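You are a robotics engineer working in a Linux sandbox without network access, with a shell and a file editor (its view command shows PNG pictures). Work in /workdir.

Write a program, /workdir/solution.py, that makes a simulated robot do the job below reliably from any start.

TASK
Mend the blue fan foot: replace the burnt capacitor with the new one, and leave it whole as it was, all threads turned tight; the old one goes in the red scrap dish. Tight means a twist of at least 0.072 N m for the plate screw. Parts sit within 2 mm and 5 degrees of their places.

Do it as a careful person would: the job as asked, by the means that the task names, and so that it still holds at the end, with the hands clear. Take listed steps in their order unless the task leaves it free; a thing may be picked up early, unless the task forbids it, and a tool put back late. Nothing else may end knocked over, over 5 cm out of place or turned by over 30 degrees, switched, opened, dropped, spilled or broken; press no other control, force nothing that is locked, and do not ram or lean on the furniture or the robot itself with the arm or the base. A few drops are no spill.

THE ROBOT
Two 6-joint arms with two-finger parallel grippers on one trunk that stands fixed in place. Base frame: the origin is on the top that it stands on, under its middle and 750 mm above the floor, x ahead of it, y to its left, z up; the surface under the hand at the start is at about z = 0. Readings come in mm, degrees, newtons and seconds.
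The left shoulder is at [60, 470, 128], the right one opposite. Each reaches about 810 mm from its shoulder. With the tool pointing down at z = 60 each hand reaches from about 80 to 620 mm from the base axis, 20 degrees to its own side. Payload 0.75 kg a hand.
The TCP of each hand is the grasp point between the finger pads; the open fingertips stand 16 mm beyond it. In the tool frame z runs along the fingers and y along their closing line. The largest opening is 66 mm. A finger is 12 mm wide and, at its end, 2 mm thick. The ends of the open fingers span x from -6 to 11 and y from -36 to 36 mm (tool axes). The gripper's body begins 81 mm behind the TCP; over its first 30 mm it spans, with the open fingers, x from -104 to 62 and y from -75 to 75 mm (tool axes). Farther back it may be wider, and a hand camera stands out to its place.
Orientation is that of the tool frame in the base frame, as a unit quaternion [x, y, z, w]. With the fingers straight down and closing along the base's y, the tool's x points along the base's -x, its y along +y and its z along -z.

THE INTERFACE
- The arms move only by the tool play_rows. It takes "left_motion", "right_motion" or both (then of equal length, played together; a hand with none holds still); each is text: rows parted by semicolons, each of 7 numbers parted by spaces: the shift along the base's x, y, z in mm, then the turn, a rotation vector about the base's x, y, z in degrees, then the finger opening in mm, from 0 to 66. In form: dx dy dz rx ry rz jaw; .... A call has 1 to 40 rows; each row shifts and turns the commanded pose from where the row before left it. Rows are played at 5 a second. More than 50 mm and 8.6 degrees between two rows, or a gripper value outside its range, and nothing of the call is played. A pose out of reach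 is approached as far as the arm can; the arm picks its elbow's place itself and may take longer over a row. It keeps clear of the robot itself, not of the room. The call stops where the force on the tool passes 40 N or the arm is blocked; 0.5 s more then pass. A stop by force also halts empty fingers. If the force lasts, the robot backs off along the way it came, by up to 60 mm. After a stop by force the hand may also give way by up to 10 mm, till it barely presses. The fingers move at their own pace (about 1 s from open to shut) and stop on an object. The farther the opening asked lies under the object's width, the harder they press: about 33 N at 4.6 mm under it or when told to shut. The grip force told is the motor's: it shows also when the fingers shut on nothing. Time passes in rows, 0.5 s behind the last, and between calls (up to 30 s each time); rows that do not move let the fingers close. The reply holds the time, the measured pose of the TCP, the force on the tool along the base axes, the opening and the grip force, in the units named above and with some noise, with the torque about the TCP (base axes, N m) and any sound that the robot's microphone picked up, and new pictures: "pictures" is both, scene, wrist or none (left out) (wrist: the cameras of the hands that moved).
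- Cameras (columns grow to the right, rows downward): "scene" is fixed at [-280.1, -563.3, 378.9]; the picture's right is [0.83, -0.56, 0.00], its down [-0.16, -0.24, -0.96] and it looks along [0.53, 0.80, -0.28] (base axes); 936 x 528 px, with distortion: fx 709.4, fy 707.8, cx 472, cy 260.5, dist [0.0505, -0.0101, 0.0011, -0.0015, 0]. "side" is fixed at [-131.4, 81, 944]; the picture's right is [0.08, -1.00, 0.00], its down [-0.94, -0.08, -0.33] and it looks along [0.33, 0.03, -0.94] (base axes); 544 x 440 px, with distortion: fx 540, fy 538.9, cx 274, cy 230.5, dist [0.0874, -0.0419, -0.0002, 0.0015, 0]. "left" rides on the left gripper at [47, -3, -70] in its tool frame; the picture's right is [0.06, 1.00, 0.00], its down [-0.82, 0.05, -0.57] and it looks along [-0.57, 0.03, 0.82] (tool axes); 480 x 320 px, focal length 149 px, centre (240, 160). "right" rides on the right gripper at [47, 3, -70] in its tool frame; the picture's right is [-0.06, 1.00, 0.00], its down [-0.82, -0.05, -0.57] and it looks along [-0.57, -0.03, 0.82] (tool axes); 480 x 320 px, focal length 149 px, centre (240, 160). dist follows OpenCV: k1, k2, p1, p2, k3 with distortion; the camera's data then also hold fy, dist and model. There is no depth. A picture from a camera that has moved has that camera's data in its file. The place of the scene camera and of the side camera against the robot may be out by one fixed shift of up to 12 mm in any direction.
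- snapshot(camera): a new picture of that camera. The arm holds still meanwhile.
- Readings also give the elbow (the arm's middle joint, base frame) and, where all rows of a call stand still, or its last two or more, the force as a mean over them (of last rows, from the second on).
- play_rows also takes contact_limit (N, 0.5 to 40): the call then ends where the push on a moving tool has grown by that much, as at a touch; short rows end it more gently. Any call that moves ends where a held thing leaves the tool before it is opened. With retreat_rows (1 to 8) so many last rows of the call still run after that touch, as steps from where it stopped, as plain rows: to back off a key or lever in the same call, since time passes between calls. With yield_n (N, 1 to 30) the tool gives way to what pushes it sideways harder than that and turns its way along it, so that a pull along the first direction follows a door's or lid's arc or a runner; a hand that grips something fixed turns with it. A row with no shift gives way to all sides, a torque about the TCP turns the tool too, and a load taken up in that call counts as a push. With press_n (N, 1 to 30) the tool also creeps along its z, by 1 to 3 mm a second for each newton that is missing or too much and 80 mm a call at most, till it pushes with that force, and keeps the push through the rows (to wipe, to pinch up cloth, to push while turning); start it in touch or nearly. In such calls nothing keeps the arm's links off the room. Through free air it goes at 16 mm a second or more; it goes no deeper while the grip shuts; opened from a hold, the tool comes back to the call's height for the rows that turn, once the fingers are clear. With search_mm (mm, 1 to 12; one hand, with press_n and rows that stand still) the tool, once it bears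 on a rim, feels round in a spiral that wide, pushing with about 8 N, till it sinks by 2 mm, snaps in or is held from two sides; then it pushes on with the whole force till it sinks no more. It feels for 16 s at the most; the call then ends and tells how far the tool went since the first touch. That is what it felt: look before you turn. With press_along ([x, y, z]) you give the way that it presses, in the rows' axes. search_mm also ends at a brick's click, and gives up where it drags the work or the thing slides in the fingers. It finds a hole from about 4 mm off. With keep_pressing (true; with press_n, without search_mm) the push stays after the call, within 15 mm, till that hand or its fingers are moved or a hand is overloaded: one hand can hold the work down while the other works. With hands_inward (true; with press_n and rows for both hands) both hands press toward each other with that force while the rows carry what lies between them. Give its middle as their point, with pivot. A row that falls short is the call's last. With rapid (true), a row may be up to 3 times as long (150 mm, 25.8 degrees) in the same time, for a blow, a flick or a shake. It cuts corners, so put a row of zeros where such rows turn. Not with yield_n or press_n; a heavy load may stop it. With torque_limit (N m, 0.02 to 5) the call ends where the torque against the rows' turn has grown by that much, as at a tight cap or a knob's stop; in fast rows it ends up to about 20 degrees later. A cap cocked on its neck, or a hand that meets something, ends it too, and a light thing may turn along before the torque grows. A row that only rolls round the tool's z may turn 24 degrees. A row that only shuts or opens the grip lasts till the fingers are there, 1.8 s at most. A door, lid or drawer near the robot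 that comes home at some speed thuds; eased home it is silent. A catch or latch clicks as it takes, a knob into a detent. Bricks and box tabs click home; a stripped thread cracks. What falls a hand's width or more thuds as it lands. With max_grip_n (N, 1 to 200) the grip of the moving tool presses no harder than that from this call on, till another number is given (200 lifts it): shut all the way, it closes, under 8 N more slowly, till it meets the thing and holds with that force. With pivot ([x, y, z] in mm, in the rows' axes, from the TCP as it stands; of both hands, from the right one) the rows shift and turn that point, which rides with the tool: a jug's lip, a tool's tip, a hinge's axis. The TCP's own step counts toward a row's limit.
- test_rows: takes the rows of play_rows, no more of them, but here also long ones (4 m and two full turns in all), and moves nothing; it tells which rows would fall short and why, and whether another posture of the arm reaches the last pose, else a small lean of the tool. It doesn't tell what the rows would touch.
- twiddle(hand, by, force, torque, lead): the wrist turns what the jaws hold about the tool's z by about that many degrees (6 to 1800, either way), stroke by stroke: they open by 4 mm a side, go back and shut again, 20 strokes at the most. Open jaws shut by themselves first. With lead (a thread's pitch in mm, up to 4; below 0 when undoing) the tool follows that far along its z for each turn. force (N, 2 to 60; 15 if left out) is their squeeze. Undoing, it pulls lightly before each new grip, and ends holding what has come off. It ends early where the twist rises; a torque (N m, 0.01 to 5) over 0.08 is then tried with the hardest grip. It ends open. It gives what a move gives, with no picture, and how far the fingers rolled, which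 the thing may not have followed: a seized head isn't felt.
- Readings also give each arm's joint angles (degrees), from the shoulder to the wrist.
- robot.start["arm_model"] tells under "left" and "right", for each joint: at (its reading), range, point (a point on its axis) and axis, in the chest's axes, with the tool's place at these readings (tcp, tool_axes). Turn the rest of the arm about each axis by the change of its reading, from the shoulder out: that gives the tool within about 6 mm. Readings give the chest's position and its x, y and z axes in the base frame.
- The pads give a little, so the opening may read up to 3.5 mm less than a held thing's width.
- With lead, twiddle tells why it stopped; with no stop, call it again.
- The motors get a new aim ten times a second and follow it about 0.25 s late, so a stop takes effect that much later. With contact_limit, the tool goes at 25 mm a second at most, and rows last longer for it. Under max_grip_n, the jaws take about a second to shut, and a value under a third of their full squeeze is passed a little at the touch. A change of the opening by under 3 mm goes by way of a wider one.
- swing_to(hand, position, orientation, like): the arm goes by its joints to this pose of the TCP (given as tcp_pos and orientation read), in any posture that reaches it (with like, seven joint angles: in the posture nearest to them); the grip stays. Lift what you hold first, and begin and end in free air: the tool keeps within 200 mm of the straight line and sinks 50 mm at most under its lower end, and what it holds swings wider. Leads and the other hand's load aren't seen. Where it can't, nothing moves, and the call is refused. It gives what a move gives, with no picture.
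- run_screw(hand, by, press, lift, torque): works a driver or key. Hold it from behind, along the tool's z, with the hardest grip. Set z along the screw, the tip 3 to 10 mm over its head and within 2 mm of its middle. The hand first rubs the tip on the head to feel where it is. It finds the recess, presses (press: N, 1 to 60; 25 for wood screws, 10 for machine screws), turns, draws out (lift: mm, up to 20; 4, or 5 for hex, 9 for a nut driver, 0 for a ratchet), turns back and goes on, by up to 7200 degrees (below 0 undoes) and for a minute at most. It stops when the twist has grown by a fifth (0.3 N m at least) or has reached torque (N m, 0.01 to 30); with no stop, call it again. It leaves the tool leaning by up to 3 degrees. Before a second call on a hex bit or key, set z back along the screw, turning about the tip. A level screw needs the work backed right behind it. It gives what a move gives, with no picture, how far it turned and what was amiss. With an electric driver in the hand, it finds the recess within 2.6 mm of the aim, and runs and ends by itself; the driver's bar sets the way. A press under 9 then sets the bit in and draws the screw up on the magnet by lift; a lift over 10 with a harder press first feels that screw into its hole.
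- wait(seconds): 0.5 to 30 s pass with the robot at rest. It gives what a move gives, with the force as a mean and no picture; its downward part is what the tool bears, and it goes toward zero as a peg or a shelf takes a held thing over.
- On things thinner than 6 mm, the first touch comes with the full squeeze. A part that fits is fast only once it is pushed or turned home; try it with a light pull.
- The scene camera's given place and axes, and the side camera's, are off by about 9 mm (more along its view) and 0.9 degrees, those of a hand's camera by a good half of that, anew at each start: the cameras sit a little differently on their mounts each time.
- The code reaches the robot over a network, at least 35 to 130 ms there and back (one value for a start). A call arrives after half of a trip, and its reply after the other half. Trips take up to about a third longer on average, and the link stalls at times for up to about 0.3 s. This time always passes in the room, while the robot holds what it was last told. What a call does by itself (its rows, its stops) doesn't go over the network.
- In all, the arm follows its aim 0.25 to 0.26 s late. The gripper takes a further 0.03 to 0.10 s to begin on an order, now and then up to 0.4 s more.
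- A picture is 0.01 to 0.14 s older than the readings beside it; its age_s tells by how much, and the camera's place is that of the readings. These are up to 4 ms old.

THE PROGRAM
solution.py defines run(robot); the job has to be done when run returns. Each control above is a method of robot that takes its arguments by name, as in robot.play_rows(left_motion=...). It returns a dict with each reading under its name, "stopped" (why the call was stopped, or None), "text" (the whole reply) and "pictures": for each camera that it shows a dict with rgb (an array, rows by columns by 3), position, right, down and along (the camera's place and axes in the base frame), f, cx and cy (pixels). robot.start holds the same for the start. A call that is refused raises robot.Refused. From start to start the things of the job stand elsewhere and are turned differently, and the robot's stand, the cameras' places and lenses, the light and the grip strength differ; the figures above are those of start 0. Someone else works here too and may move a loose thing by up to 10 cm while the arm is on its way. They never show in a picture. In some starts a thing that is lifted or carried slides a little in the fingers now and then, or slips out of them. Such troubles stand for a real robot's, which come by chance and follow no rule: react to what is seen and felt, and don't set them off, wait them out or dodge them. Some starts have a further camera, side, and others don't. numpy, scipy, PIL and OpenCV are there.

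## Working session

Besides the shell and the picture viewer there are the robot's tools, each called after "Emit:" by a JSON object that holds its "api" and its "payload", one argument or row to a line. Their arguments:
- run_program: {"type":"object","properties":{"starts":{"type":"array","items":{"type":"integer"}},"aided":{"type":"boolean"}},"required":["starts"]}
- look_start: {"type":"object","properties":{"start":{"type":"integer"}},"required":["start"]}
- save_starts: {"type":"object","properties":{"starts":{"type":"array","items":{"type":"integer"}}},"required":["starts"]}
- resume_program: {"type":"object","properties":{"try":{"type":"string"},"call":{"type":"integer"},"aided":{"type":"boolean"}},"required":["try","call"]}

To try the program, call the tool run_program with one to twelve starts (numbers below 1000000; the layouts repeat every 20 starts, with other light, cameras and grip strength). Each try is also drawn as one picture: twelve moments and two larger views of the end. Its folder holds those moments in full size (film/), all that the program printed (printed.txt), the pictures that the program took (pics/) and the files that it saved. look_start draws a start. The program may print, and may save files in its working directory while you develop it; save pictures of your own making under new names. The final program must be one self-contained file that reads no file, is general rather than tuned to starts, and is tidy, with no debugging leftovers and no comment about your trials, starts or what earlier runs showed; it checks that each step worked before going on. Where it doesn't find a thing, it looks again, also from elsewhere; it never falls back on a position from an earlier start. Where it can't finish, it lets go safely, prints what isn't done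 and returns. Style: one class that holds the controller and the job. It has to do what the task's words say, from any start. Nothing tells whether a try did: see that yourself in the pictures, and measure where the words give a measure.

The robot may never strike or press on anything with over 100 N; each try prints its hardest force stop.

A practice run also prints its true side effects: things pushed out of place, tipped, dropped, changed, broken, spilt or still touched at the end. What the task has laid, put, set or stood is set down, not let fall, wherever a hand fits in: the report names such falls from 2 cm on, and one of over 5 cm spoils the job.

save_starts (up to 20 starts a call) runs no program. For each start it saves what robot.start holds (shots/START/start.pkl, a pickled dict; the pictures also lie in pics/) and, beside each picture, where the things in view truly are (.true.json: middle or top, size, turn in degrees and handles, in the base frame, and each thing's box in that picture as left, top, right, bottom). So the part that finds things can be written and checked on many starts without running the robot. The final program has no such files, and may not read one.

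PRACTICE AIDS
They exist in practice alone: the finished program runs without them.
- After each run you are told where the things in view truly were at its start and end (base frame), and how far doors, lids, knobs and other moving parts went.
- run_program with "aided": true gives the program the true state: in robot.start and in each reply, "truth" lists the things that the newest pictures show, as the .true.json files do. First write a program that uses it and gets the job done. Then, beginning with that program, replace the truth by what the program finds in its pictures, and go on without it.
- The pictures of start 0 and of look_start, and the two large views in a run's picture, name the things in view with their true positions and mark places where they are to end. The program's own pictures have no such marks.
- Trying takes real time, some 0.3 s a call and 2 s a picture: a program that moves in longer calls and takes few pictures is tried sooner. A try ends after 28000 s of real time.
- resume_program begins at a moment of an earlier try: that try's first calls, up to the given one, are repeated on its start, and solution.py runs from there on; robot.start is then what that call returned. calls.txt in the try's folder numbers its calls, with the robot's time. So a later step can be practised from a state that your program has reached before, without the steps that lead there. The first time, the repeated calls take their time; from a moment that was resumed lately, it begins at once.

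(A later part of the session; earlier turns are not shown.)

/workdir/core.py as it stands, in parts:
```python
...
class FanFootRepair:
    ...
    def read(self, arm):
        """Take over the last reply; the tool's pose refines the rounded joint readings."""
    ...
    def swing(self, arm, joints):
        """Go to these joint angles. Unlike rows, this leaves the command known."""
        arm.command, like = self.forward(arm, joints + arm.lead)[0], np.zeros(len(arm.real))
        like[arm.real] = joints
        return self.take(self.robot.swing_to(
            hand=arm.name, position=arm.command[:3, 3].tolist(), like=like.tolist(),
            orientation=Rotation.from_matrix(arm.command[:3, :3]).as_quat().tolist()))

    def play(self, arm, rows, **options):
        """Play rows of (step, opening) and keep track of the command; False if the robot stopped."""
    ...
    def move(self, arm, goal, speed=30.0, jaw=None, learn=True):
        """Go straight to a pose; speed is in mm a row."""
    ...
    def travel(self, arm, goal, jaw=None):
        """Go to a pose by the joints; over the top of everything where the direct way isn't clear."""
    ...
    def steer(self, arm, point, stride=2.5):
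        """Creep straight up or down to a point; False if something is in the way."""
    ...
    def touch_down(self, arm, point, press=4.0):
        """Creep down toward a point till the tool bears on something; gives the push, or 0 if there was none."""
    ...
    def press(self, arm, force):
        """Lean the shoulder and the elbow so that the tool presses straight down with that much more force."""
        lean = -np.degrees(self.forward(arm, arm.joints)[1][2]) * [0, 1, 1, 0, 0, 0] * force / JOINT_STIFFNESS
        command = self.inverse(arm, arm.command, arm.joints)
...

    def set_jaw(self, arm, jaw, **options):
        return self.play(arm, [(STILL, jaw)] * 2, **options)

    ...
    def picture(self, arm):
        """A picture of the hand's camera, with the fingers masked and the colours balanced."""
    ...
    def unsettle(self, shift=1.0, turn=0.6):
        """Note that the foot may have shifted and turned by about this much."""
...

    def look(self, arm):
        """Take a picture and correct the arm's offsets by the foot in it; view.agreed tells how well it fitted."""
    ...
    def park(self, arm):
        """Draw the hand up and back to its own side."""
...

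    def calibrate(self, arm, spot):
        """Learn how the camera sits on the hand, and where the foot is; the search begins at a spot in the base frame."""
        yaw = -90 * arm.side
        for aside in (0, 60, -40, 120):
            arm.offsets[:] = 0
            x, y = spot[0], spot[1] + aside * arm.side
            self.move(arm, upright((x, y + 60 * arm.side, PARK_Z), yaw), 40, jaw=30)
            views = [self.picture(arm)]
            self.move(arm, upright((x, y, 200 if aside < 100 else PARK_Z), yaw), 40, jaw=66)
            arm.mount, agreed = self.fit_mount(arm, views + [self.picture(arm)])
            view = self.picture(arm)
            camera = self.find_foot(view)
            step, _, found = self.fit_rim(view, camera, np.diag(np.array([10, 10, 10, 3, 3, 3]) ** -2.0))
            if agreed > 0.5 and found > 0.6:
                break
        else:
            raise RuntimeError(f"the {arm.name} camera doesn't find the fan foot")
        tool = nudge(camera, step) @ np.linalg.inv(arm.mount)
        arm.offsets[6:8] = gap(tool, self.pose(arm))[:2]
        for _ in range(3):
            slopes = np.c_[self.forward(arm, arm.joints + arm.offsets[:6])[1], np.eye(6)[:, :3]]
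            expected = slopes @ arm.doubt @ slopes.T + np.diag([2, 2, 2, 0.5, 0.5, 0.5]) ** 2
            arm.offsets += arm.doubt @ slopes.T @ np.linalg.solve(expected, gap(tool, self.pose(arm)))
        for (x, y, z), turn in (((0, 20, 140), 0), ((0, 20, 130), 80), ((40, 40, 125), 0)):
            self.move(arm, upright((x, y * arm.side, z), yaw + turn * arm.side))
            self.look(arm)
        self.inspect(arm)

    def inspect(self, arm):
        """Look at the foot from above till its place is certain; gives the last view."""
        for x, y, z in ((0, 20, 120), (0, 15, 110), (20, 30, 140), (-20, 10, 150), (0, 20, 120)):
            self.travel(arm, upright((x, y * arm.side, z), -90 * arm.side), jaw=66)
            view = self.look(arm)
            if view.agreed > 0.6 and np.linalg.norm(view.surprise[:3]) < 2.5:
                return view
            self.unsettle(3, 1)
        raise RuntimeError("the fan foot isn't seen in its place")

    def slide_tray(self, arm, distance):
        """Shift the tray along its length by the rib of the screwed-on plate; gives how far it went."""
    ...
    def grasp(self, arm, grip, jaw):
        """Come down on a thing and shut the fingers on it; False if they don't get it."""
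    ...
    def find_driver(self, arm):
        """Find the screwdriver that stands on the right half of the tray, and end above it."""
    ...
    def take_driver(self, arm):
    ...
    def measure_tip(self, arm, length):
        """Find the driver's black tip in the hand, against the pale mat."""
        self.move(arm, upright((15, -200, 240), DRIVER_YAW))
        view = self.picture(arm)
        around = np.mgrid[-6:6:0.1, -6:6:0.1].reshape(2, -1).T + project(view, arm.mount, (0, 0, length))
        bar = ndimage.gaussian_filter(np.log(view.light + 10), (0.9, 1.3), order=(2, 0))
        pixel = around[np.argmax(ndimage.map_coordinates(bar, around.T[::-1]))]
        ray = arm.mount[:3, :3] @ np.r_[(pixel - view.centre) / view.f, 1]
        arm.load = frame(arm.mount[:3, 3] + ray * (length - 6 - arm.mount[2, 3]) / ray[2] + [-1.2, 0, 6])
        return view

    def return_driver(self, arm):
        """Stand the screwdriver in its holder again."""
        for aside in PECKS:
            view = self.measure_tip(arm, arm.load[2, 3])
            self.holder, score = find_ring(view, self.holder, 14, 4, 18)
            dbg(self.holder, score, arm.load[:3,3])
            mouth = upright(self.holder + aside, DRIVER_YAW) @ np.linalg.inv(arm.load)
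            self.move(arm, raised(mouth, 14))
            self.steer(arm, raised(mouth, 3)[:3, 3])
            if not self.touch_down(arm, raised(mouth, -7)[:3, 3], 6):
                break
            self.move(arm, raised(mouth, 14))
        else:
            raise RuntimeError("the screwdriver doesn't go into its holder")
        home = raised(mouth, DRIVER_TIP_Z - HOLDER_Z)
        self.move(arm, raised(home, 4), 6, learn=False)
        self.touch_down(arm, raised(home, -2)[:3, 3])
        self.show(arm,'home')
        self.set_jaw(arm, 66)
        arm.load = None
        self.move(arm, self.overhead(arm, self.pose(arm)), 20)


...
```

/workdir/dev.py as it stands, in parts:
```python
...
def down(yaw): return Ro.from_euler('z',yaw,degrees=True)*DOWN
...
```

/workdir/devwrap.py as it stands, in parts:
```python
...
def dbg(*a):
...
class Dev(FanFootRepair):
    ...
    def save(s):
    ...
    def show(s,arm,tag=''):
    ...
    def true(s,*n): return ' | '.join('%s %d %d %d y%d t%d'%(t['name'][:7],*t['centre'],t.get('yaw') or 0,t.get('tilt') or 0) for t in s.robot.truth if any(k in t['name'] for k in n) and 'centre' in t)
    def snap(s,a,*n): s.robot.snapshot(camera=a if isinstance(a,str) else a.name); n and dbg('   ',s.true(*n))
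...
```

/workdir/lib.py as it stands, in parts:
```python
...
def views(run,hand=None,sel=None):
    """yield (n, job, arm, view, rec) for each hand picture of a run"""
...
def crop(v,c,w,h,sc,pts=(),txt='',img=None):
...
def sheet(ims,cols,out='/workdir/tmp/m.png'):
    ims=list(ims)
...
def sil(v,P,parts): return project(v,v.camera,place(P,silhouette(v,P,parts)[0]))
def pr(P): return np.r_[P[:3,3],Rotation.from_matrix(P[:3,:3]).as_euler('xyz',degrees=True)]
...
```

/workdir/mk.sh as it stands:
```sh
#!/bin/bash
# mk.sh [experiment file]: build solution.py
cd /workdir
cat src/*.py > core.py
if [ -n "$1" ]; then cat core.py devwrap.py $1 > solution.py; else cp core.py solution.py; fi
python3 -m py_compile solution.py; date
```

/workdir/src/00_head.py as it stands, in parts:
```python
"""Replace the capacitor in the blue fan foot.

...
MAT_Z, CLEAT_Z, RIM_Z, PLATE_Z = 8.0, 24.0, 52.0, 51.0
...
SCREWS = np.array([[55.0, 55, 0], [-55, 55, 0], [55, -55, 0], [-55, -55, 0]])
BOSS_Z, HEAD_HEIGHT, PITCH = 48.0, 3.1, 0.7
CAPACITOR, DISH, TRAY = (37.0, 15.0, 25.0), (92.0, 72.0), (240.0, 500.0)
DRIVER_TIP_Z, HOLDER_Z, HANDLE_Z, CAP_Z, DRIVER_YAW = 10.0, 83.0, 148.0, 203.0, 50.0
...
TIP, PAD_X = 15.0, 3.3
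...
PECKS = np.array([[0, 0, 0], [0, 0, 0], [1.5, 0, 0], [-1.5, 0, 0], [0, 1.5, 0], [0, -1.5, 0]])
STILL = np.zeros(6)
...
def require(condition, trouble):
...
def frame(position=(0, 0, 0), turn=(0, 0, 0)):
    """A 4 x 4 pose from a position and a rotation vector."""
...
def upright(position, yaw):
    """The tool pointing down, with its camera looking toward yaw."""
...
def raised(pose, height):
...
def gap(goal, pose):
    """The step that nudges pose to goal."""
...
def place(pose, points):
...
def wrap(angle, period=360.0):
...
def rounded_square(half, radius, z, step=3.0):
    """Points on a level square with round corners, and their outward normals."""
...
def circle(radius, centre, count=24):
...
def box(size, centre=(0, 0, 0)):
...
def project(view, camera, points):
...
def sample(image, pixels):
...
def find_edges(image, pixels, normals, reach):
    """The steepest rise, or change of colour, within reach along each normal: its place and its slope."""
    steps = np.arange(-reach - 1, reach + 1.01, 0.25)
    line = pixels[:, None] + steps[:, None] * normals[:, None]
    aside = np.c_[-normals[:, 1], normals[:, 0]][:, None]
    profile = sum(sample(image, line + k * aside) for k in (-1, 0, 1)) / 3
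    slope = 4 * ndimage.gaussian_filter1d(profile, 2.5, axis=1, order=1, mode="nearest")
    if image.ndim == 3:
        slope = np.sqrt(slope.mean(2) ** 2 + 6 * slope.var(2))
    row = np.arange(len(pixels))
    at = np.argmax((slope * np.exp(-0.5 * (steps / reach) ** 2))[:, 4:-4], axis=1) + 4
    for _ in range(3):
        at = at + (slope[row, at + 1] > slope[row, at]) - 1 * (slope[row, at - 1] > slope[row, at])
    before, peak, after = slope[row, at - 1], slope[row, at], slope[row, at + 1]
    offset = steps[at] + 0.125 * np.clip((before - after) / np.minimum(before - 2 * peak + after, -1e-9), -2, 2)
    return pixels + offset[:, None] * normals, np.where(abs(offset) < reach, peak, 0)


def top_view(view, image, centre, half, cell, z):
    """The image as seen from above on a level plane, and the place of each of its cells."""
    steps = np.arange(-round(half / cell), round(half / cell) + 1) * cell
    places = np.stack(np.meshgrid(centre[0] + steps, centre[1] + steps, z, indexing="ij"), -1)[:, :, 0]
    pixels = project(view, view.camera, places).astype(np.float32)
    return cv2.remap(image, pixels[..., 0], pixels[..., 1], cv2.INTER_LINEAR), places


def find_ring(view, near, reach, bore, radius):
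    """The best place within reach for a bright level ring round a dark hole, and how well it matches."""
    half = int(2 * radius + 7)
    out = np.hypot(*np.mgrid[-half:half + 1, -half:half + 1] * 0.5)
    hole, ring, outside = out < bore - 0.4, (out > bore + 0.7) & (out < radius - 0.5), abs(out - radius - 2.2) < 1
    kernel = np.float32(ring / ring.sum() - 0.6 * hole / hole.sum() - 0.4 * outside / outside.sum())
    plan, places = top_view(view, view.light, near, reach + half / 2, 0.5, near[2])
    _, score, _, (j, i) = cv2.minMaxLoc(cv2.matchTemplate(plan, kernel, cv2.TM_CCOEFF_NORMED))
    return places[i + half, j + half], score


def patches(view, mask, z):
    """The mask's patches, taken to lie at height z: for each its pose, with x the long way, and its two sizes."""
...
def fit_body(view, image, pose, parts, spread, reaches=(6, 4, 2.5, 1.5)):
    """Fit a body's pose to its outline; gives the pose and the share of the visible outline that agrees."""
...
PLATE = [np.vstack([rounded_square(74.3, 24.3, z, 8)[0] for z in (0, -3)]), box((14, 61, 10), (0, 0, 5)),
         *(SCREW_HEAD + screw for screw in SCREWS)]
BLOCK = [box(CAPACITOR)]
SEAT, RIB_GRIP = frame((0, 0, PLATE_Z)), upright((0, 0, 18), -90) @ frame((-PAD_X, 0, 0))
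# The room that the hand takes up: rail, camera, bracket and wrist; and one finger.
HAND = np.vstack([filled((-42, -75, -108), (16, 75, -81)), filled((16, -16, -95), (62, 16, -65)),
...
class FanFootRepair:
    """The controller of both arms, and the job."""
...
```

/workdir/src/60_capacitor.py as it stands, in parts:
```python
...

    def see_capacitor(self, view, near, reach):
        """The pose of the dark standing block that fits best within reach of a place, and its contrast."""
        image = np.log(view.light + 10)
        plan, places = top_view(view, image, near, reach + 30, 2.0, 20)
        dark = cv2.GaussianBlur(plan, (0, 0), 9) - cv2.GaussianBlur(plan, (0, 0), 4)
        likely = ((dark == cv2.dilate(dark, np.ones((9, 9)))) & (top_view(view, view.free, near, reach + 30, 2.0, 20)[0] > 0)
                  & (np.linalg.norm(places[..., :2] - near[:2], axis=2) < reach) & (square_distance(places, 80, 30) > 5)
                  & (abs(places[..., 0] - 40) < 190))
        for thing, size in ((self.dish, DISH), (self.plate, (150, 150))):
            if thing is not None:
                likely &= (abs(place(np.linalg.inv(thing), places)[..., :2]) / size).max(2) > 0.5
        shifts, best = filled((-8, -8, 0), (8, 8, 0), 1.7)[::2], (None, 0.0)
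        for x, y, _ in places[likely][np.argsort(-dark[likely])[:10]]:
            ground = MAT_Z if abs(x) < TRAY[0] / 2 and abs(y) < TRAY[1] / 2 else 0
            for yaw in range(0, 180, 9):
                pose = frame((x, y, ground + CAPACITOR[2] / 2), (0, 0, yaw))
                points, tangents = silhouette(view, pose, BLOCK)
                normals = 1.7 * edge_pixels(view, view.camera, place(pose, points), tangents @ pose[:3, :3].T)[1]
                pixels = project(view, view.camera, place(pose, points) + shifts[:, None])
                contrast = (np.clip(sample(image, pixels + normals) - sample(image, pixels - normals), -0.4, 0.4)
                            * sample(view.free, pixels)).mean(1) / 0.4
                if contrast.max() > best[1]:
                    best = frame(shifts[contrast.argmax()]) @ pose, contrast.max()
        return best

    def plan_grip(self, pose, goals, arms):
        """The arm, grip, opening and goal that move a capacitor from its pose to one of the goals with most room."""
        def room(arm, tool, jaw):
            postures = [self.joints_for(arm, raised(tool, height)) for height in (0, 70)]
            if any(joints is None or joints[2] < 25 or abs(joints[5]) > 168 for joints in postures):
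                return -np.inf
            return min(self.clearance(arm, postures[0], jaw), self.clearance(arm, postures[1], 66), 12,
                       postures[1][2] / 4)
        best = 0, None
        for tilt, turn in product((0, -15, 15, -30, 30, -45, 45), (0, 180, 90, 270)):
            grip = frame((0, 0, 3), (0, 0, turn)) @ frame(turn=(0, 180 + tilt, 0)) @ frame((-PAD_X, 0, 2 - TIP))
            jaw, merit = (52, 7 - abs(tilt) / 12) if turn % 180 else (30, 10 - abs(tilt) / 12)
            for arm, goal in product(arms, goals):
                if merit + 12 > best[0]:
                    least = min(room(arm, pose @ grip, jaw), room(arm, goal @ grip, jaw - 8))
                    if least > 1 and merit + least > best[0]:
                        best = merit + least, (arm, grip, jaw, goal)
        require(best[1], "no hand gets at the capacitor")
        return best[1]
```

View /workdir/tmp/m.png

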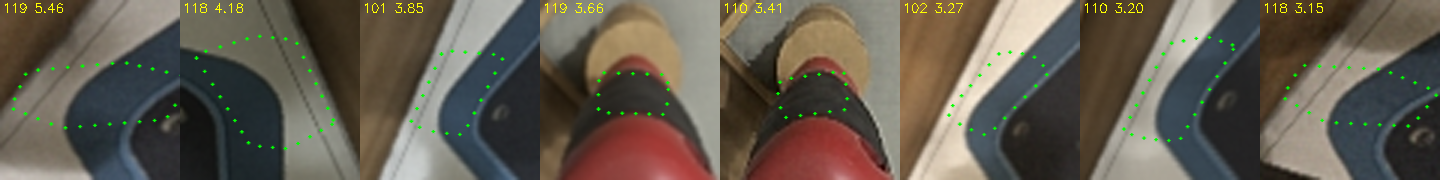

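```bash
cd /workdir && cat > tmp/a.py <<'EOF'
from lib import *
V=[(n,v) for n,j,a,v,r in views('023_start40')]
print([n for n,v in V])
sheet([crop(v,(240,100),200,200,1.8,txt=n) for n,v in [V[2],V[3],V[8],V[9]]+V[-5:-1]],4)
EOF
./py tmp/a.py
```

```text
[145, 148, 153, 155, 157, 159, 161, 163, 165, 173, 177, 179, 181, 184]
```

View /workdir/tmp/m.png

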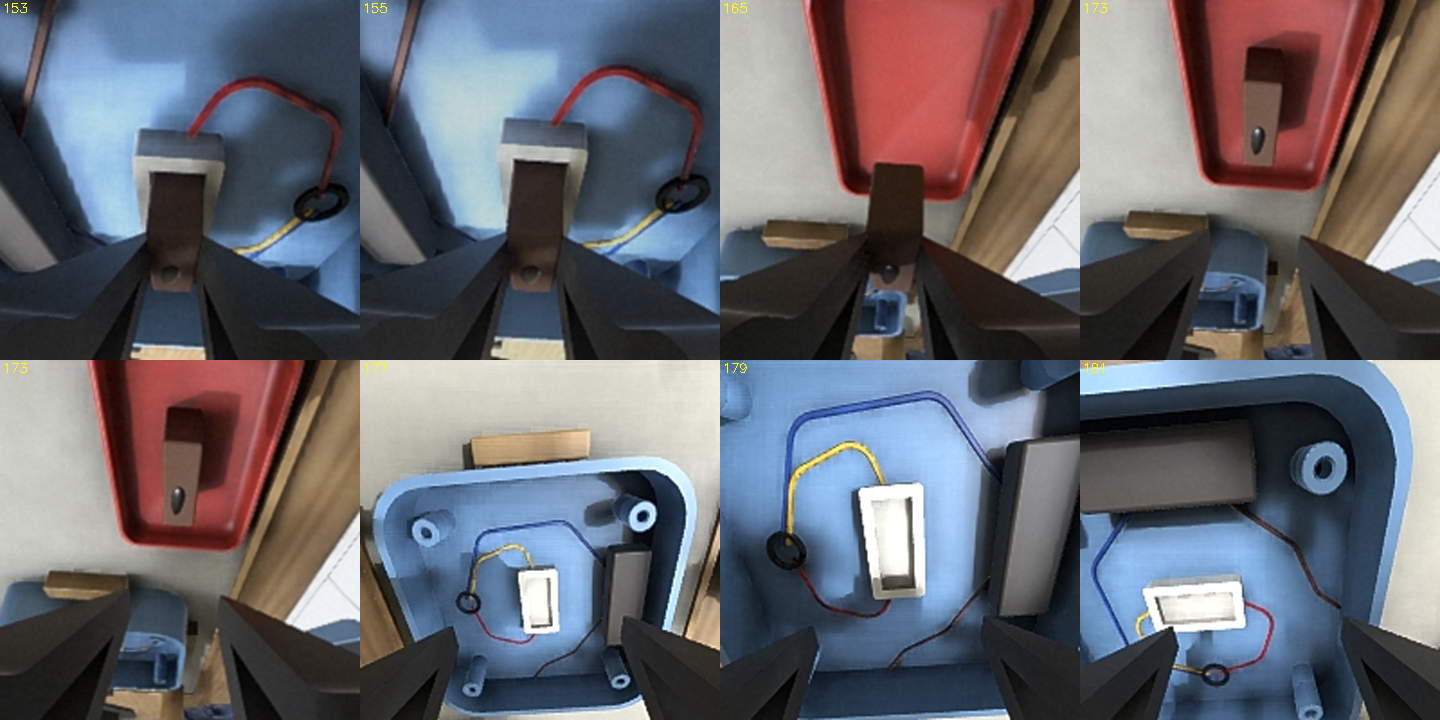

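```bash
cd /workdir && python3 - <<'EOF'
import pickle,json
L=pickle.load(open('runs/023_start40/log.pkl','rb'))
for r in L:
    if 'pop' in r.get('text',''): print({k:v for k,v in r.items() if k not in('state','pictures','truth','text','call') and not k.startswith(('left','right','chest'))})
for s in range(20):
    T={}
    for c in ('scene','left','right','side'):
        try: T.update({t['name']:t for t in json.load(open(f'shots/{s}/pics/000_{c}.true.json'))['things']})
        except Exception as e: pass
    fy=T['cross screwdriver']['centre'][1]+205
    g=lambda n:(int(T[n]['centre'][0]-185),int(T[n]['centre'][1]-fy),int(T[n]['yaw'])%180) if n in T and 'centre' in T[n] else None
    print(s,fy,'cap',g('new capacitor'),'dish',g('red scrap dish'),'leaf',g('fan foot leaflet'))
EOF
```

```text
{'stopped': None, 't': 446.7, 'heard': 'pop', 'n': 154}
0 30.0 cap (-44, -193, 171) dish (70, 185, 90) leaf (277, 47, 94)
1 30.0 cap (138, -94, 53) dish (55, 146, 151) leaf (287, 73, 91)
2 30.0 cap (44, -147, 30) dish (-59, 149, 120) leaf (281, 142, 84)
3 30.0 cap (155, -95, 160) dish (-48, 150, 98) leaf (281, 85, 90)
4 30.0 cap (-44, -148, 73) dish (70, 185, 90) leaf (255, 63, 86)
5 30.0 cap (135, -45, 94) dish (70, 185, 90) leaf (274, 114, 94)
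6 30.0 cap (152, -22, 95) dish (33, 155, 9) leaf (285, 39, 90)
7 80.0 cap (63, -142, 78) dish (70, 185, 90) leaf (259, 93, 89)
8 80.0 cap (-2, -199, 70) dish (32, 138, 5) leaf (288, 76, 102)
9 30.0 cap (-47, -188, 53) dish (70, 185, 90) leaf (267, 24, 99)
10 30.0 cap (-11, -210, 84) dish (43, 147, 156) leaf (262, 110, 84)
11 30.0 cap (144, 48, 18) dish (-34, 146, 24) leaf (287, -7, 87)
12 30.0 cap (-1, 143, 88) dish (70, 185, 90) leaf (293, 63, 82)
13 80.0 cap (-40, 125, 123) dish (70, 185, 90) leaf (278, 160, 81)
14 80.0 cap (149, 8, 136) dish (70, 185, 90) leaf (292, 38, 90)
15 30.0 cap (55, -124, 135) dish (31, 151, 127) leaf (272, 172, 89)
16 30.0 cap (141, -91, 153) dish (-41, 140, 2) leaf (284, 17, 88)
17 30.0 cap (-35, -130, 37) dish (70, 185, 90) leaf (265, -17, 93)
18 -20.0 cap (-47, -112, 38) dish (-42, 146, 81) leaf (285, -25, 79)
19 30.0 cap (15, 109, 160) dish (70, 185, 90) leaf (286, -34, 78)
```

```bash
cd /workdir && python3 - <<'EOF'
p='/workdir/src/00_head.py'; s=open(p).read()
a=s.index("def top_view("); b=s.index("def find_ring(")
s=s[:a]+'''def grid(half, cell):
    """A level square of points round the origin."""
    steps = np.arange(-round(half / cell), round(half / cell) + 1) * cell
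    return np.stack(np.meshgrid(steps, steps, 0.0, indexing="ij"), -1)[:, :, 0]


def top_view(view, image, places):
    """What the image shows at a grid of places."""
    return cv2.remap(image, np.float32(project(view, view.camera, places)), None, cv2.INTER_LINEAR)


def cover(view, points):
    """The pixels that a convex body hides."""
    hull = cv2.convexHull(np.int32(np.clip(project(view, view.camera, points), -3000, 3000)))
    return cv2.fillConvexPoly(np.zeros(view.light.shape, np.float32), hull, 1)


'''+s[b:]
s=s.replace('''    plan, places = top_view(view, view.light, near, reach + half / 2, 0.5, near[2])
    _, score, _, (j, i) = cv2.minMaxLoc(cv2.matchTemplate(plan, kernel, cv2.TM_CCOEFF_NORMED))
''','''    places = grid(reach + half / 2, 0.5) + near
    match = cv2.matchTemplate(top_view(view, view.light, places), kernel, cv2.TM_CCOEFF_NORMED)
    _, score, _, (j, i) = cv2.minMaxLoc(match)
''')
s=s.replace("BLOCK = [box(CAPACITOR)]\n","BLOCK = [box(CAPACITOR)]\nFOOT = np.vstack([rounded_square(80, 30, z, 10)[0] for z in (MAT_Z, RIM_Z)])\n")
open(p,'w').write(s)
p='/workdir/src/60_capacitor.py'; s=open(p).read()
a=s.index("    def see_capacitor("); b=s.index("    def plan_grip(")
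s=s[:a]+'''    def see_capacitor(self, view, near, reach):
        """The best place within reach for the new capacitor, whose top is an even, cool grey; and its score."""
        red, green, blue = cv2.split(np.log(view.colour + 10))
        cool = blue - 0.3 * red - 0.9 * green
        grey = view.free * (1 - cover(view, FOOT)) * (abs(blue - red - 0.06) < 0.15) * (abs(green - red) < 0.08)
        if self.holder is not None:
            grey *= 1 - cover(view, np.vstack([circle(19, self.holder + [0, 0, z]) for z in (25, 130)]))
        layers, best = cv2.merge([cool, cool ** 2, grey]), (None, 0.0)
        for yaw in range(0, 180, 9):
            places = place(frame((*near[:2], CAPACITOR[2]), (0, 0, yaw)), grid(reach + 25, 1.5))
            places[..., 2] += MAT_Z * (2 * abs(places[..., :2]) < TRAY).all(2)
            plan = top_view(view, layers, places)
            mean, square, share = cv2.split(cv2.blur(plan, (7, 23)))
            ends, flanks = cv2.blur(plan[..., 0], (9, 3)), cv2.blur(plan[..., 0], (3, 23))
            sides = mean - np.array([np.roll(ends, 14, 0), np.roll(ends, -14, 0),
                                     np.roll(flanks, 7, 1), np.roll(flanks, -7, 1)])
            score = (sides.min(0) + sides.mean(0)) / (2 * np.sqrt(abs(square - mean ** 2)) + 0.03)
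            score *= (share > 0.85) & (sides.min(0) > 0.01) & (abs(places[..., 0] - 50) < 170)
            score *= np.linalg.norm(places[..., :2] - near[:2], axis=2) < reach
            _, peak, _, (j, i) = cv2.minMaxLoc(score)
            if peak > best[1]:
                best = frame(places[i, j] - [0, 0, CAPACITOR[2] / 2], (0, 0, yaw)), peak
        return best

'''+s[b:]
open(p,'w').write(s)
EOF
./mk.sh e.py; cat > tmp/b.py <<'EOF'
from lib import *
import time
D=pickle.load(open('tmp/caps.pkl','rb'))
out=[];bad=[];ims=[]
j=SimpleNamespace(holder=np.array([74,-204,83.]))
for s,n,v,P,C,dish,vis in D:
    p,sc=FanFootRepair.see_capacitor(j,v,P[:3,3],190)
    if vis:
        r,g,b=np.log(sample(v.colour,project(v,v.camera,place(C,[[x,0,12.5] for x in(-8,0,8)]))).mean(0)+10); print('%d/%d %.2f %.2f'%(s,n,b-r,g-r),end='; ')
    if p is None:
        if vis: bad.append((0,s,n,True))
        continue
    e=pr(p)-pr(C); e[5]=wrap(e[5],180)
    if np.linalg.norm(e[:2])<10: out.append('%d/%d %.1f'%(s,n,sc))
    else:
        bad.append((round(float(sc),1),s,n,bool(vis))); ims.append((sc,crop(v,project(v,v.camera,p[:3,3]),60,60,3,[sil(v,p,BLOCK)[::2]],txt='%d %.2f'%(s,sc))))
print('\n',out,'\n  bad',sorted(bad)[::-1][:8],'\n  missed',[b for b in bad if b[3]])
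sheet([i for s,i in sorted(ims,key=lambda q:-q[0])[:8]],8)
EOF
time ./py tmp/b.py
```

```text
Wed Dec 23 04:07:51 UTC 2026
101/54 0.05 0.02; 101/56 0.07 0.01; 101/61 0.04 -0.01; 101/63 0.07 -0.01; 102/37 0.01 -0.01; 102/59 0.16 0.03; 102/61 0.13 0.04; 102/64 0.09 0.02; 102/66 0.11 0.03; 107/37 0.06 0.02; 107/59 0.07 0.02; 107/61 0.06 0.01; 107/64 0.12 0.02; 107/66 0.11 0.02; 108/59 0.07 0.02; 108/62 0.13 0.03; 108/64 0.14 0.03; 110/59 0.08 0.04; 110/62 0.14 0.03; 110/64 0.12 0.03; 112/37 0.08 0.02; 112/39 0.06 0.02; 112/54 0.07 0.04; 118/34 0.11 0.03; 118/56 0.08 0.05; 118/58 0.08 0.04; 118/61 0.12 0.03; 118/63 0.12 0.03; 119/37 0.08 0.04; 119/39 0.07 0.02; 119/54 0.10 0.03; 119/56 0.06 0.02; 
 ['101/54 5.1', '101/56 4.2', '101/61 2.4', '101/63 3.1', '102/37 2.4', '102/59 4.3', '102/61 3.0', '102/64 2.9', '102/66 3.2', '107/37 2.9', '107/59 4.2', '107/61 3.9', '107/64 4.1', '107/66 4.7', '108/59 3.4', '108/62 4.2', '108/64 3.8', '110/59 4.6', '110/62 3.7', '110/64 3.3', '112/37 3.8', '112/39 3.2', '112/54 2.4', '118/58 2.6', '118/61 2.9', '118/63 3.1', '119/37 4.0', '119/39 2.5'] 
  bad [(2.8, 119, 58, False), (2.6, 101, 58, False), (2.5, 112, 58, False), (2.3, 119, 63, False), (2.3, 108, 35, False), (2.3, 102, 42, False), (2.2, 112, 61, False), (2.2, 101, 39, False)] 
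  missed [(2.0, 118, 34, True), (2.0, 118, 56, True), (1.2, 119, 54, True), (1.6, 119, 56, True)]
real	0m23.740s
user	0m21.722s
sys	0m1.297s
```

View /workdir/tmp/m.png

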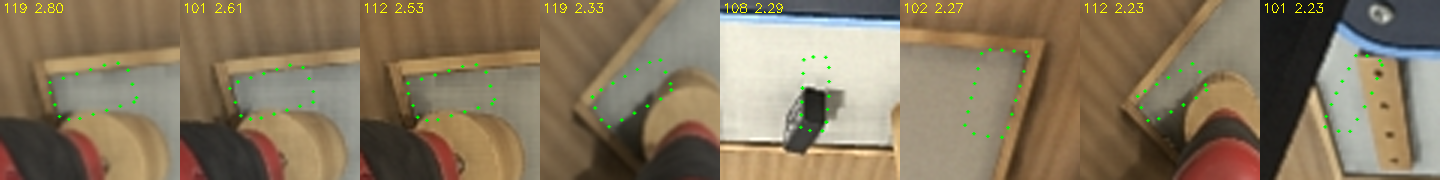

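```bash
cd /workdir && python3 - <<'EOF'
p='/workdir/src/60_capacitor.py'; s=open(p).read()
s=s.replace("""        grey = view.free * (1 - cover(view, FOOT)) * (abs(blue - red - 0.06) < 0.15) * (abs(green - red) < 0.08)
""","""        grey = view.free * (abs(blue - red - 0.1) < 0.14) * (abs(green - red - 0.02) < 0.07) * (green < 4.62)
        grey *= 1 - cover(view, FOOT)
        if self.plate is not None:
            grey *= 1 - cover(view, place(self.plate, PLATE[0]))
""")
open(p,'w').write(s)
EOF
./mk.sh e.py; ./py tmp/b.py | tail -3
cat > src/40_screws.py <<'EOF'
    # ------------------------------------------------------------------ the screws, by hand

    @staticmethod
    def roll_rows(arm, angle, jaw):
        """Rows that only roll the wrist; above zero is the way that tightens."""
        count = int(abs(angle) / 23.9) + 1
        return [(np.r_[0, 0, 0, arm.command[:3, 2] * angle / count], jaw)] * count

    def pinch_screw(self, arm, screw, yaw, rise):
        """Take hold of a screw's head that stands this far out."""
        for aside in PECKS[:4]:
            grip = upright(screw + aside + [0, 0, PLATE_Z + TIP + rise], yaw) @ frame((-1.5, 0, 0))
            self.travel(arm, raised(grip, 30), 26)
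            self.move(arm, raised(grip, 12), 15)
            self.steer(arm, grip[:3, 3], 3)
            self.set_jaw(arm, 0)
            if abs(arm.opening - HEAD_WIDTH) < 1.5:
                return
            self.set_jaw(arm, 26)
            self.move(arm, raised(grip, 30))
            self.unsettle()
            self.inspect(arm)
            rise = max(rise - 1.5, -1)
        raise RuntimeError("a screw's head can't be gripped")

    def spin_screws(self, arm, way, strokes):
        """Twirl the two screws on this arm's side, stroke by stroke; way is 1 to run them in and -1 to undo them."""
        for screw in SCREWS[SCREWS[:, 1] * arm.side > 0]:
            self.unsettle()
            self.inspect(arm)
            for done in range(0, strokes, 2):
                rise = np.clip(0.3 * (done if way < 0 else 10 - done), 0, 3) - 0.5
                if abs(arm.opening - HEAD_WIDTH) > 1.5:
                    self.set_jaw(arm, 26)
                    self.pinch_screw(arm, screw, -20 * arm.side + way * STROKE / 2, rise)
                lift = np.clip(PLATE_Z + TIP + rise - self.pose(arm)[2, 3], -0.8, 0.8)
                stroke = (self.roll_rows(arm, way * STROKE, 0) + [(STILL, 16)] + self.roll_rows(arm, -way * STROKE, 16)
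                          + [(np.r_[0, 0, lift / 2, 0, 0, 0], 16), (STILL, 0)])
                self.play(arm, 2 * stroke)
            self.set_jaw(arm, 22)
            self.move(arm, raised(self.pose(arm), 30), learn=False)

EOF
cat > src/50_plate.py <<'EOF'
    # ------------------------------------------------------------------ the plate

    def lift_plate(self, arm, pose):
        """Take the plate by its rib and raise it till its screws hang free."""
        require(self.grasp(arm, pose @ RIB_GRIP, 34), "the plate's rib can't be gripped")
        arm.load = np.linalg.inv(RIB_GRIP)
        self.steer(arm, raised(self.pose(arm), 18)[:3, 3], 3)

    def see_held_plate(self, arm):
        view = self.picture(arm)
        pose, agreed = fit_body(view, view.colour, self.pose(arm) @ arm.load, PLATE, (0.1, 5, 5, 3, 1.5, 1),
                                (10, 6, 4, 2.5, 1.5))
        dbg('held plate %.2f' % agreed, gap(RIB_GRIP @ np.linalg.inv(self.pose(arm)) @ pose, np.eye(4)))
        require(arm.opening > 10, "the plate slipped out of the hand")
        arm.load = np.linalg.inv(self.pose(arm)) @ pose
        return view

    def take_plate_off(self):
        """Rest the plate across a corner of the tray, where its screws can hang down."""
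        arm = self.use(self.left)
        self.find_dish(arm)
        self.unsettle()
        self.inspect(arm)
        self.lift_plate(arm, SEAT)
        view = self.see_held_plate(arm)
        rim = project(view, view.camera, place(self.pose(arm) @ arm.load, rounded_square(77.5, 27.5, 1)[0]))
        dbg('rim along', sample(view.blue, rim).sum() / sample(view.free, rim).sum())
        self.plate = frame((-97 * np.sign(self.dish[0, 3]), 232, 16))
        rest = self.plate @ np.linalg.inv(arm.load)
        self.move(arm, raised(rest, 55), 25)
        self.move(arm, raised(rest, 18), 15)
        self.set_down(arm, rest, 22)

    def put_plate_back(self):
        arm = self.use(self.left)
        self.unsettle()
        self.inspect(arm)
        self.travel(arm, frame((0, 20, 70)) @ self.plate @ RIB_GRIP, 66)
        view = self.picture(arm)
        self.plate, agreed = fit_body(view, view.colour, self.plate, PLATE[:2], (5, 5, 3, 2, 2, 3), (10, 6, 4, 2.5, 1.5))
        dbg('rest plate %.2f' % agreed, gap(self.plate, np.eye(4)))
        self.lift_plate(arm, self.plate)
        self.move(arm, raised(self.pose(arm), 42), 15)
        self.see_held_plate(arm)
        self.move(arm, raised(SEAT, 22) @ np.linalg.inv(arm.load), 25)
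        self.see_held_plate(arm)
        seat = SEAT @ np.linalg.inv(arm.load)
        self.move(arm, raised(seat, 20), 10)
        for aside in PECKS:
            self.steer(arm, seat[:3, 3] + aside + [0, 0, 6])
            push = self.touch_down(arm, seat[:3, 3] + aside - [0, 0, 5], 3)
            dbg('peck', gap(self.pose(arm), seat)); self.snap(arm, 'plate')
            if gap(self.pose(arm), seat)[2] < 0.7:
                break
        self.release(arm, push, 22)
        self.plate = None

EOF
cat >> src/60_capacitor.py <<'EOF'

    def find_dish(self, arm):
        for x, y in ((0, 150), (30, 215), (90, 90), (-40, 90), (60, 280)):
            self.travel(arm, upright((x, y, 250), -90), arm.jaw if arm.load is not None else 66)
            view = self.picture(arm)
            for pose, *sizes in patches(view, view.red > 0.06, 24):
                if np.abs(np.subtract(sizes, DISH)).max() < 15:
                    self.dish = pose
                    return
        raise RuntimeError("the red dish isn't found")

    def remove_old_capacitor(self):
        """Pull the burnt capacitor with the left hand while the right one holds the foot down, and put it in the dish."""
        arm, helper = self.use(self.left), self.right
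        self.unsettle()
        self.inspect(arm)
        grip = frame((0, 0, 7), (0, -30, 0)) @ frame(turn=(180, 0, 0)) @ frame((-PAD_X, 0, -10))
        grip = np.linalg.inv(SOCKET) @ frame((0, 0, 38.5), (-30, 0, 0)) @ upright((0, 0, 0), -90) @ frame((-PAD_X, 0, -10))
        self.move(arm, frame((0, 200, 120)) @ SOCKET @ grip, jaw=34)
        self.inspect(helper)
        wall = frame((-77.5, -45, 42), (25, 0, 0)) @ upright((0, 0, 0), 90) @ frame((-PAD_X, 0, 0))
        self.move(helper, raised(wall, 43), jaw=30)
        self.move(helper, raised(wall, 5), 10, learn=False)
        self.set_jaw(helper, 0)
        self.show(helper, 'pinch')
        require(self.grasp(arm, SOCKET @ grip, 34), "the burnt capacitor can't be gripped")
        arm.load = np.linalg.inv(grip)
        self.move(arm, raised(self.pose(arm), 24), 3, learn=False)
        self.move(arm, raised(SOCKET @ grip, 55), 15)
        self.show(arm, 'pulled'); self.snap(arm, 'burnt', 'blue fan')
        require(arm.opening > 10, "the burnt capacitor slipped out of the hand")
        self.set_jaw(helper, 30)
        self.move(helper, raised(wall, 60), learn=False)
        self.park(helper)
        goal = frame(np.r_[self.dish[:2, 3], DISH_Z + CAPACITOR[2] / 2] - SOCKET[:3, 3]) @ SOCKET @ grip
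        self.move(arm, raised(goal, 62))
        self.move(arm, raised(goal, 20), 15)
        self.snap(arm, 'burnt', 'dish')
        self.set_down(arm, goal, 28)
        self.snap(arm, 'burnt', 'dish')

    def spot_capacitor(self, arm, near, reach):
        """Take a picture and fit the new capacitor's top near a place; None if it isn't there."""
        view = self.picture(arm)
        pose, score = self.see_capacitor(view, near, reach)
        dbg('#%d' % self.robot.n, 'spot %.1f' % score, pose is not None and gap(pose, np.eye(4)))
        if score < 1.8:
            return None
        pose, agreed = fit_body(view, view.colour, pose, [BLOCK[0][1::2]], (2, 2, 0.5, 0.1, 0.1, 5), (2.5, 1.5, 1.5))
        dbg('     fit %.2f' % agreed, gap(pose, np.eye(4)), self.true('new cap'))
        return pose if agreed > 0.6 else None

    def find_capacitor(self):
        for arm, x, y in ((self.left, 40, 130), (self.left, 110, 30), (self.right, 10, -150), (self.right, 100, -60),
                          (self.right, -20, -240), (self.left, 60, 230)):
            self.travel(self.use(arm), upright((x, y, 255 if abs(y) > 100 else 170), -90 * arm.side), 66)
            pose = self.spot_capacitor(arm, (x, y), 150)
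            if pose is not None:
                return pose
        raise RuntimeError("the new capacitor isn't found")

    def fit_new_capacitor(self):
        goals = [SOCKET, SOCKET @ frame(turn=(0, 0, 180))]
        pose = self.find_capacitor()
        arm, grip, jaw, goal = self.plan_grip(pose, goals, (self.left, self.right))
        dbg('plan', arm.name, jaw, Rotation.from_matrix((grip @ frame(turn=(0, 180, 0)))[:3, :3]).as_euler('ZYX', degrees=True))
        self.use(arm)
        for height in (70, 35):
            self.travel(arm, raised(pose @ grip, height), 66 if height > 50 else max(jaw, 45))
            seen = self.spot_capacitor(arm, pose[:3, 3], 25)
            pose = min((seen, seen @ frame(turn=(0, 0, 180))), key=lambda p: abs(gap(p, pose)[5])) if seen is not None else pose
        require(self.grasp(arm, pose @ grip, jaw), "the new capacitor can't be gripped")
        arm.load = np.linalg.inv(grip)
        self.show(arm, 'grip'); self.snap(arm, 'new cap')
        self.move(arm, raised(self.pose(arm), 70), 15)
        self.snap(arm, 'new cap')
        self.unsettle()
        self.inspect(arm)
        seat = goal @ np.linalg.inv(arm.load)
        self.travel(arm, raised(seat, 50))
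        self.snap(arm)
        for aside in PECKS:
            self.move(arm, raised(seat, 25), 15)
            self.snap(arm, 'new cap', 'blue fan')
            self.steer(arm, seat[:3, 3] + aside + [0, 0, 13])
            push = self.touch_down(arm, seat[:3, 3] + aside - [0, 0, 3], 4)
            dbg('peck', push, gap(self.pose(arm), seat)); self.snap(arm, 'new cap')
            if gap(self.pose(arm), seat)[2] < 6:
                break
        for _ in range(4):
            self.press(arm, 7); push += 7
            dbg('press', arm.force, gap(self.pose(arm), seat)); self.snap(arm, 'new cap')
        self.release(arm, push, jaw - 4)
        self.snap(arm, 'new cap', 'blue fan')

EOF
cat >> src/70_driver.py <<'EOF'
    def tighten(self, arm, screw):
        """Set the driver into a screw and turn till the twist is well over what is asked."""
        turn = arm.load @ frame(turn=(0, 0, 6)) @ np.linalg.inv(arm.load)
        for aside in PECKS:
            head = upright(screw + aside + [0, 0, PLATE_Z + HEAD_HEIGHT], 115) @ np.linalg.inv(arm.load)
            self.travel(arm, raised(head, 20))
            self.unsettle(0.6, 0.3)
            self.look(arm)
            self.move(arm, raised(head, 11))
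            self.steer(arm, raised(head, 3)[:3, 3])
            push = self.touch_down(arm, raised(head, -8)[:3, 3], 3)
            self.press(arm, 8)
            poses = [arm.command @ np.linalg.matrix_power(turn, row) for row in range(31)]
            j = arm.joints[5]; p0 = gap(self.pose(arm) @ arm.load, frame(screw))[:3]
            stopped = not self.play(arm, [(gap(*pair), 0) for pair in zip(poses[1:], poses)], torque_limit=TWIST)
            tip = (self.pose(arm) @ arm.load)[:3, 3]
            dbg('tighten', screw[:2], p0, tip - screw, stopped, '%.0f' % (arm.joints[5] - j))
            if not stopped:
                self.press(arm, -8 - push)
            self.move(arm, raised(self.pose(arm), 22), learn=False)
            if stopped:
                return
        raise RuntimeError("a screw doesn't get tight")

EOF
cat > src/80_job.py <<'EOF'
    # ------------------------------------------------------------------ the job

    def get_ready(self):
        for arm in (self.left, self.right):
            self.swing(arm, arm.joints)
        self.calibrate(self.use(self.left), (175, 35))
        self.tray_shift = self.slide_tray(self.left, WORK_Y + self.left.offsets[7])

    def undo_screws(self):
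        self.spin_screws(self.left, -1, 14)
        self.calibrate(self.use(self.right), -self.left.offsets[6:8] - [0, 15])
        self.find_driver(self.right)
        self.spin_screws(self.right, -1, 14)

    def run_screws_in(self):
        for arm in (self.left, self.right):
            self.spin_screws(self.use(arm), 1, 14)

    def tighten_screws(self):
        self.take_driver(self.right)
        for screw in SCREWS[[2, 1, 0, 3]]:
            self.tighten(self.right, screw)
        self.return_driver(self.right)

    def tidy_up(self):
        self.slide_tray(self.use(self.left), -self.tray_shift)
        self.park(self.left)

    def run(self):
        pass

EOF
python3 - <<'EOF'
p='/workdir/src/00_head.py'; s=open(p).read()
s=s.replace("BOSS_Z, HEAD_HEIGHT, PITCH = 48.0, 3.1, 0.7","BOSS_Z, DISH_Z, HEAD_HEIGHT, HEAD_WIDTH = 48.0, 12.0, 3.1, 7.9\nSTROKE, TWIST, WORK_Y = 190.0, 0.15, -40.0")
s=s.replace("BLOCK = [box(CAPACITOR)]\n","BLOCK, SOCKET = [box(CAPACITOR)], frame((0, 0, 31.5), (0, 0, 90))\n")
open(p,'w').write(s)
p='/workdir/src/30_setup.py'; s=open(p).read()
s=s.replace('''    def calibrate(self''','''    def use(self, arm):
        """Make room for this arm."""
        other = self.left if arm is self.right else self.right
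        if other.command[1, 3] * other.side < 270 or other.command[2, 3] < 240:
            self.park(other)
        return arm

    def calibrate(self''')
s=s.replace("-90 * arm.side), jaw=66)\n            view = self.look(arm)","-90 * arm.side), 66 if arm.load is None else 0)\n            view = self.look(arm)")
s=s.replace('''        for _ in range(3):
            lacking = distance - gap(self.pose(arm), start)[1]
            if abs(lacking) > 8:
                self.move(arm, frame((0, distance + 8 * np.sign(lacking), 0)) @ start, 8, learn=False)
''','''        lead = np.sign(distance) * np.array([3.0, 8, 0])
        for share in np.linspace(0, 1, int(abs(distance) / 15) + 3)[1:]:
            goal = frame((0, share * distance, 0)) @ start
            self.move(arm, frame(lead) @ goal, 8, learn=False)
            lead = np.clip(lead + 0.7 * gap(goal, self.pose(arm))[:3], [-10, -16, -2], [10, 16, 2])
''')
s+='''    def release(self, arm, push, jaw):
        """Take the push off a thing that has been set down, let go of it and rise."""
        self.press(arm, -push)
        self.set_jaw(arm, jaw)
        arm.load = None
        self.move(arm, raised(self.pose(arm), 30), 10, learn=False)

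    def set_down(self, arm, goal, jaw):
        self.steer(arm, raised(goal, 4)[:3, 3], 3)
        self.release(arm, self.touch_down(arm, raised(goal, -12)[:3, 3], 3), jaw)

'''
open(p,'w').write(s)
p='/workdir/src/70_driver.py'; s=open(p).read()
s=s.replace("find_ring(view, self.holder, 14, 4, 18)","find_ring(view, self.holder, 14, 4, 10)")
s=s.replace("        self.move(arm, upright((15, -200, 240), DRIVER_YAW))\n","        self.move(arm, upright((15, -200, 240), DRIVER_YAW))\n")
open(p,'w').write(s)
EOF
cat > e.py <<'EOF'
STEPS='get_ready undo_screws take_plate_off remove_old_capacitor fit_new_capacitor put_plate_back run_screws_in tighten_screws tidy_up'.split()
def main(d):
    d.stage=getattr(d,'stage',0)
    while d.stage<len(STEPS):
        try: getattr(d,STEPS[d.stage])()
        except Exception:
            dbg(traceback.format_exc()[-600:]); d.snap('scene'); d.snap('left'); d.snap('right','plate','capac','fan foot','driver'); return
        d.stage+=1; d.snap('scene'); dbg('#%d'%d.robot.n,'DONE',STEPS[d.stage-1],d.reply['t'],d.true('plate','capac','blue fan')); d.save()
EOF
./mk.sh e.py; grep -n "def travel" -A16 core.py | head -30
```

```text
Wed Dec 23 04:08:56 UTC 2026
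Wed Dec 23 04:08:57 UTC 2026
408:    def travel(self, arm, goal, jaw=None):
409-        """Go to a pose by the joints; over the top of everything where the direct way isn't clear."""
410-        def direct(pose):
411-            end = self.joints_for(arm, pose)
412-            require(end is not None, f"a pose is out of the {arm.name} arm's reach")
413-            way = np.linalg.norm(gap(pose, self.pose(arm))[:3])
414-            return [arm.joints + share * (end - arm.joints)
415-                    for share in eased(max(way / 35, np.abs(end - arm.joints).max() / 7), 99)]
416-        jaw = arm.jaw if jaw is None else jaw
417-        room = [self.clearance(arm, joints, max(jaw, arm.opening)) for joints in [arm.joints, *direct(goal)]]
418-        if min(room) > min(12, room[0] - 2, room[-1] - 2):
419-            return self.follow(arm, direct(goal), jaw)
420-        return (self.move(arm, self.overhead(arm, self.pose(arm)))
421-                and self.follow(arm, direct(self.overhead(arm, goal)), jaw) and self.move(arm, goal))
422-
423-    def overhead(self, arm, pose, height=OVERHEAD_Z):
424-        """The pose lifted over everything, and drawn in as far as that needs."""Traceback (most recent call last):
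  File "/workdir/tmp/b.py", line 7, in <module>
    p,sc=FanFootRepair.see_capacitor(j,v,P[:3,3],190)
         ~~~~~~~~~~~~~~~~~~~~~~~~~~~^^^^^^^^^^^^^^^^^
  File "/workdir/core.py", line 767, in see_capacitor
    if self.plate is not None:
       ^^^^^^^^^^
AttributeError: 'types.SimpleNamespace' object has no attribute 'plate'
```

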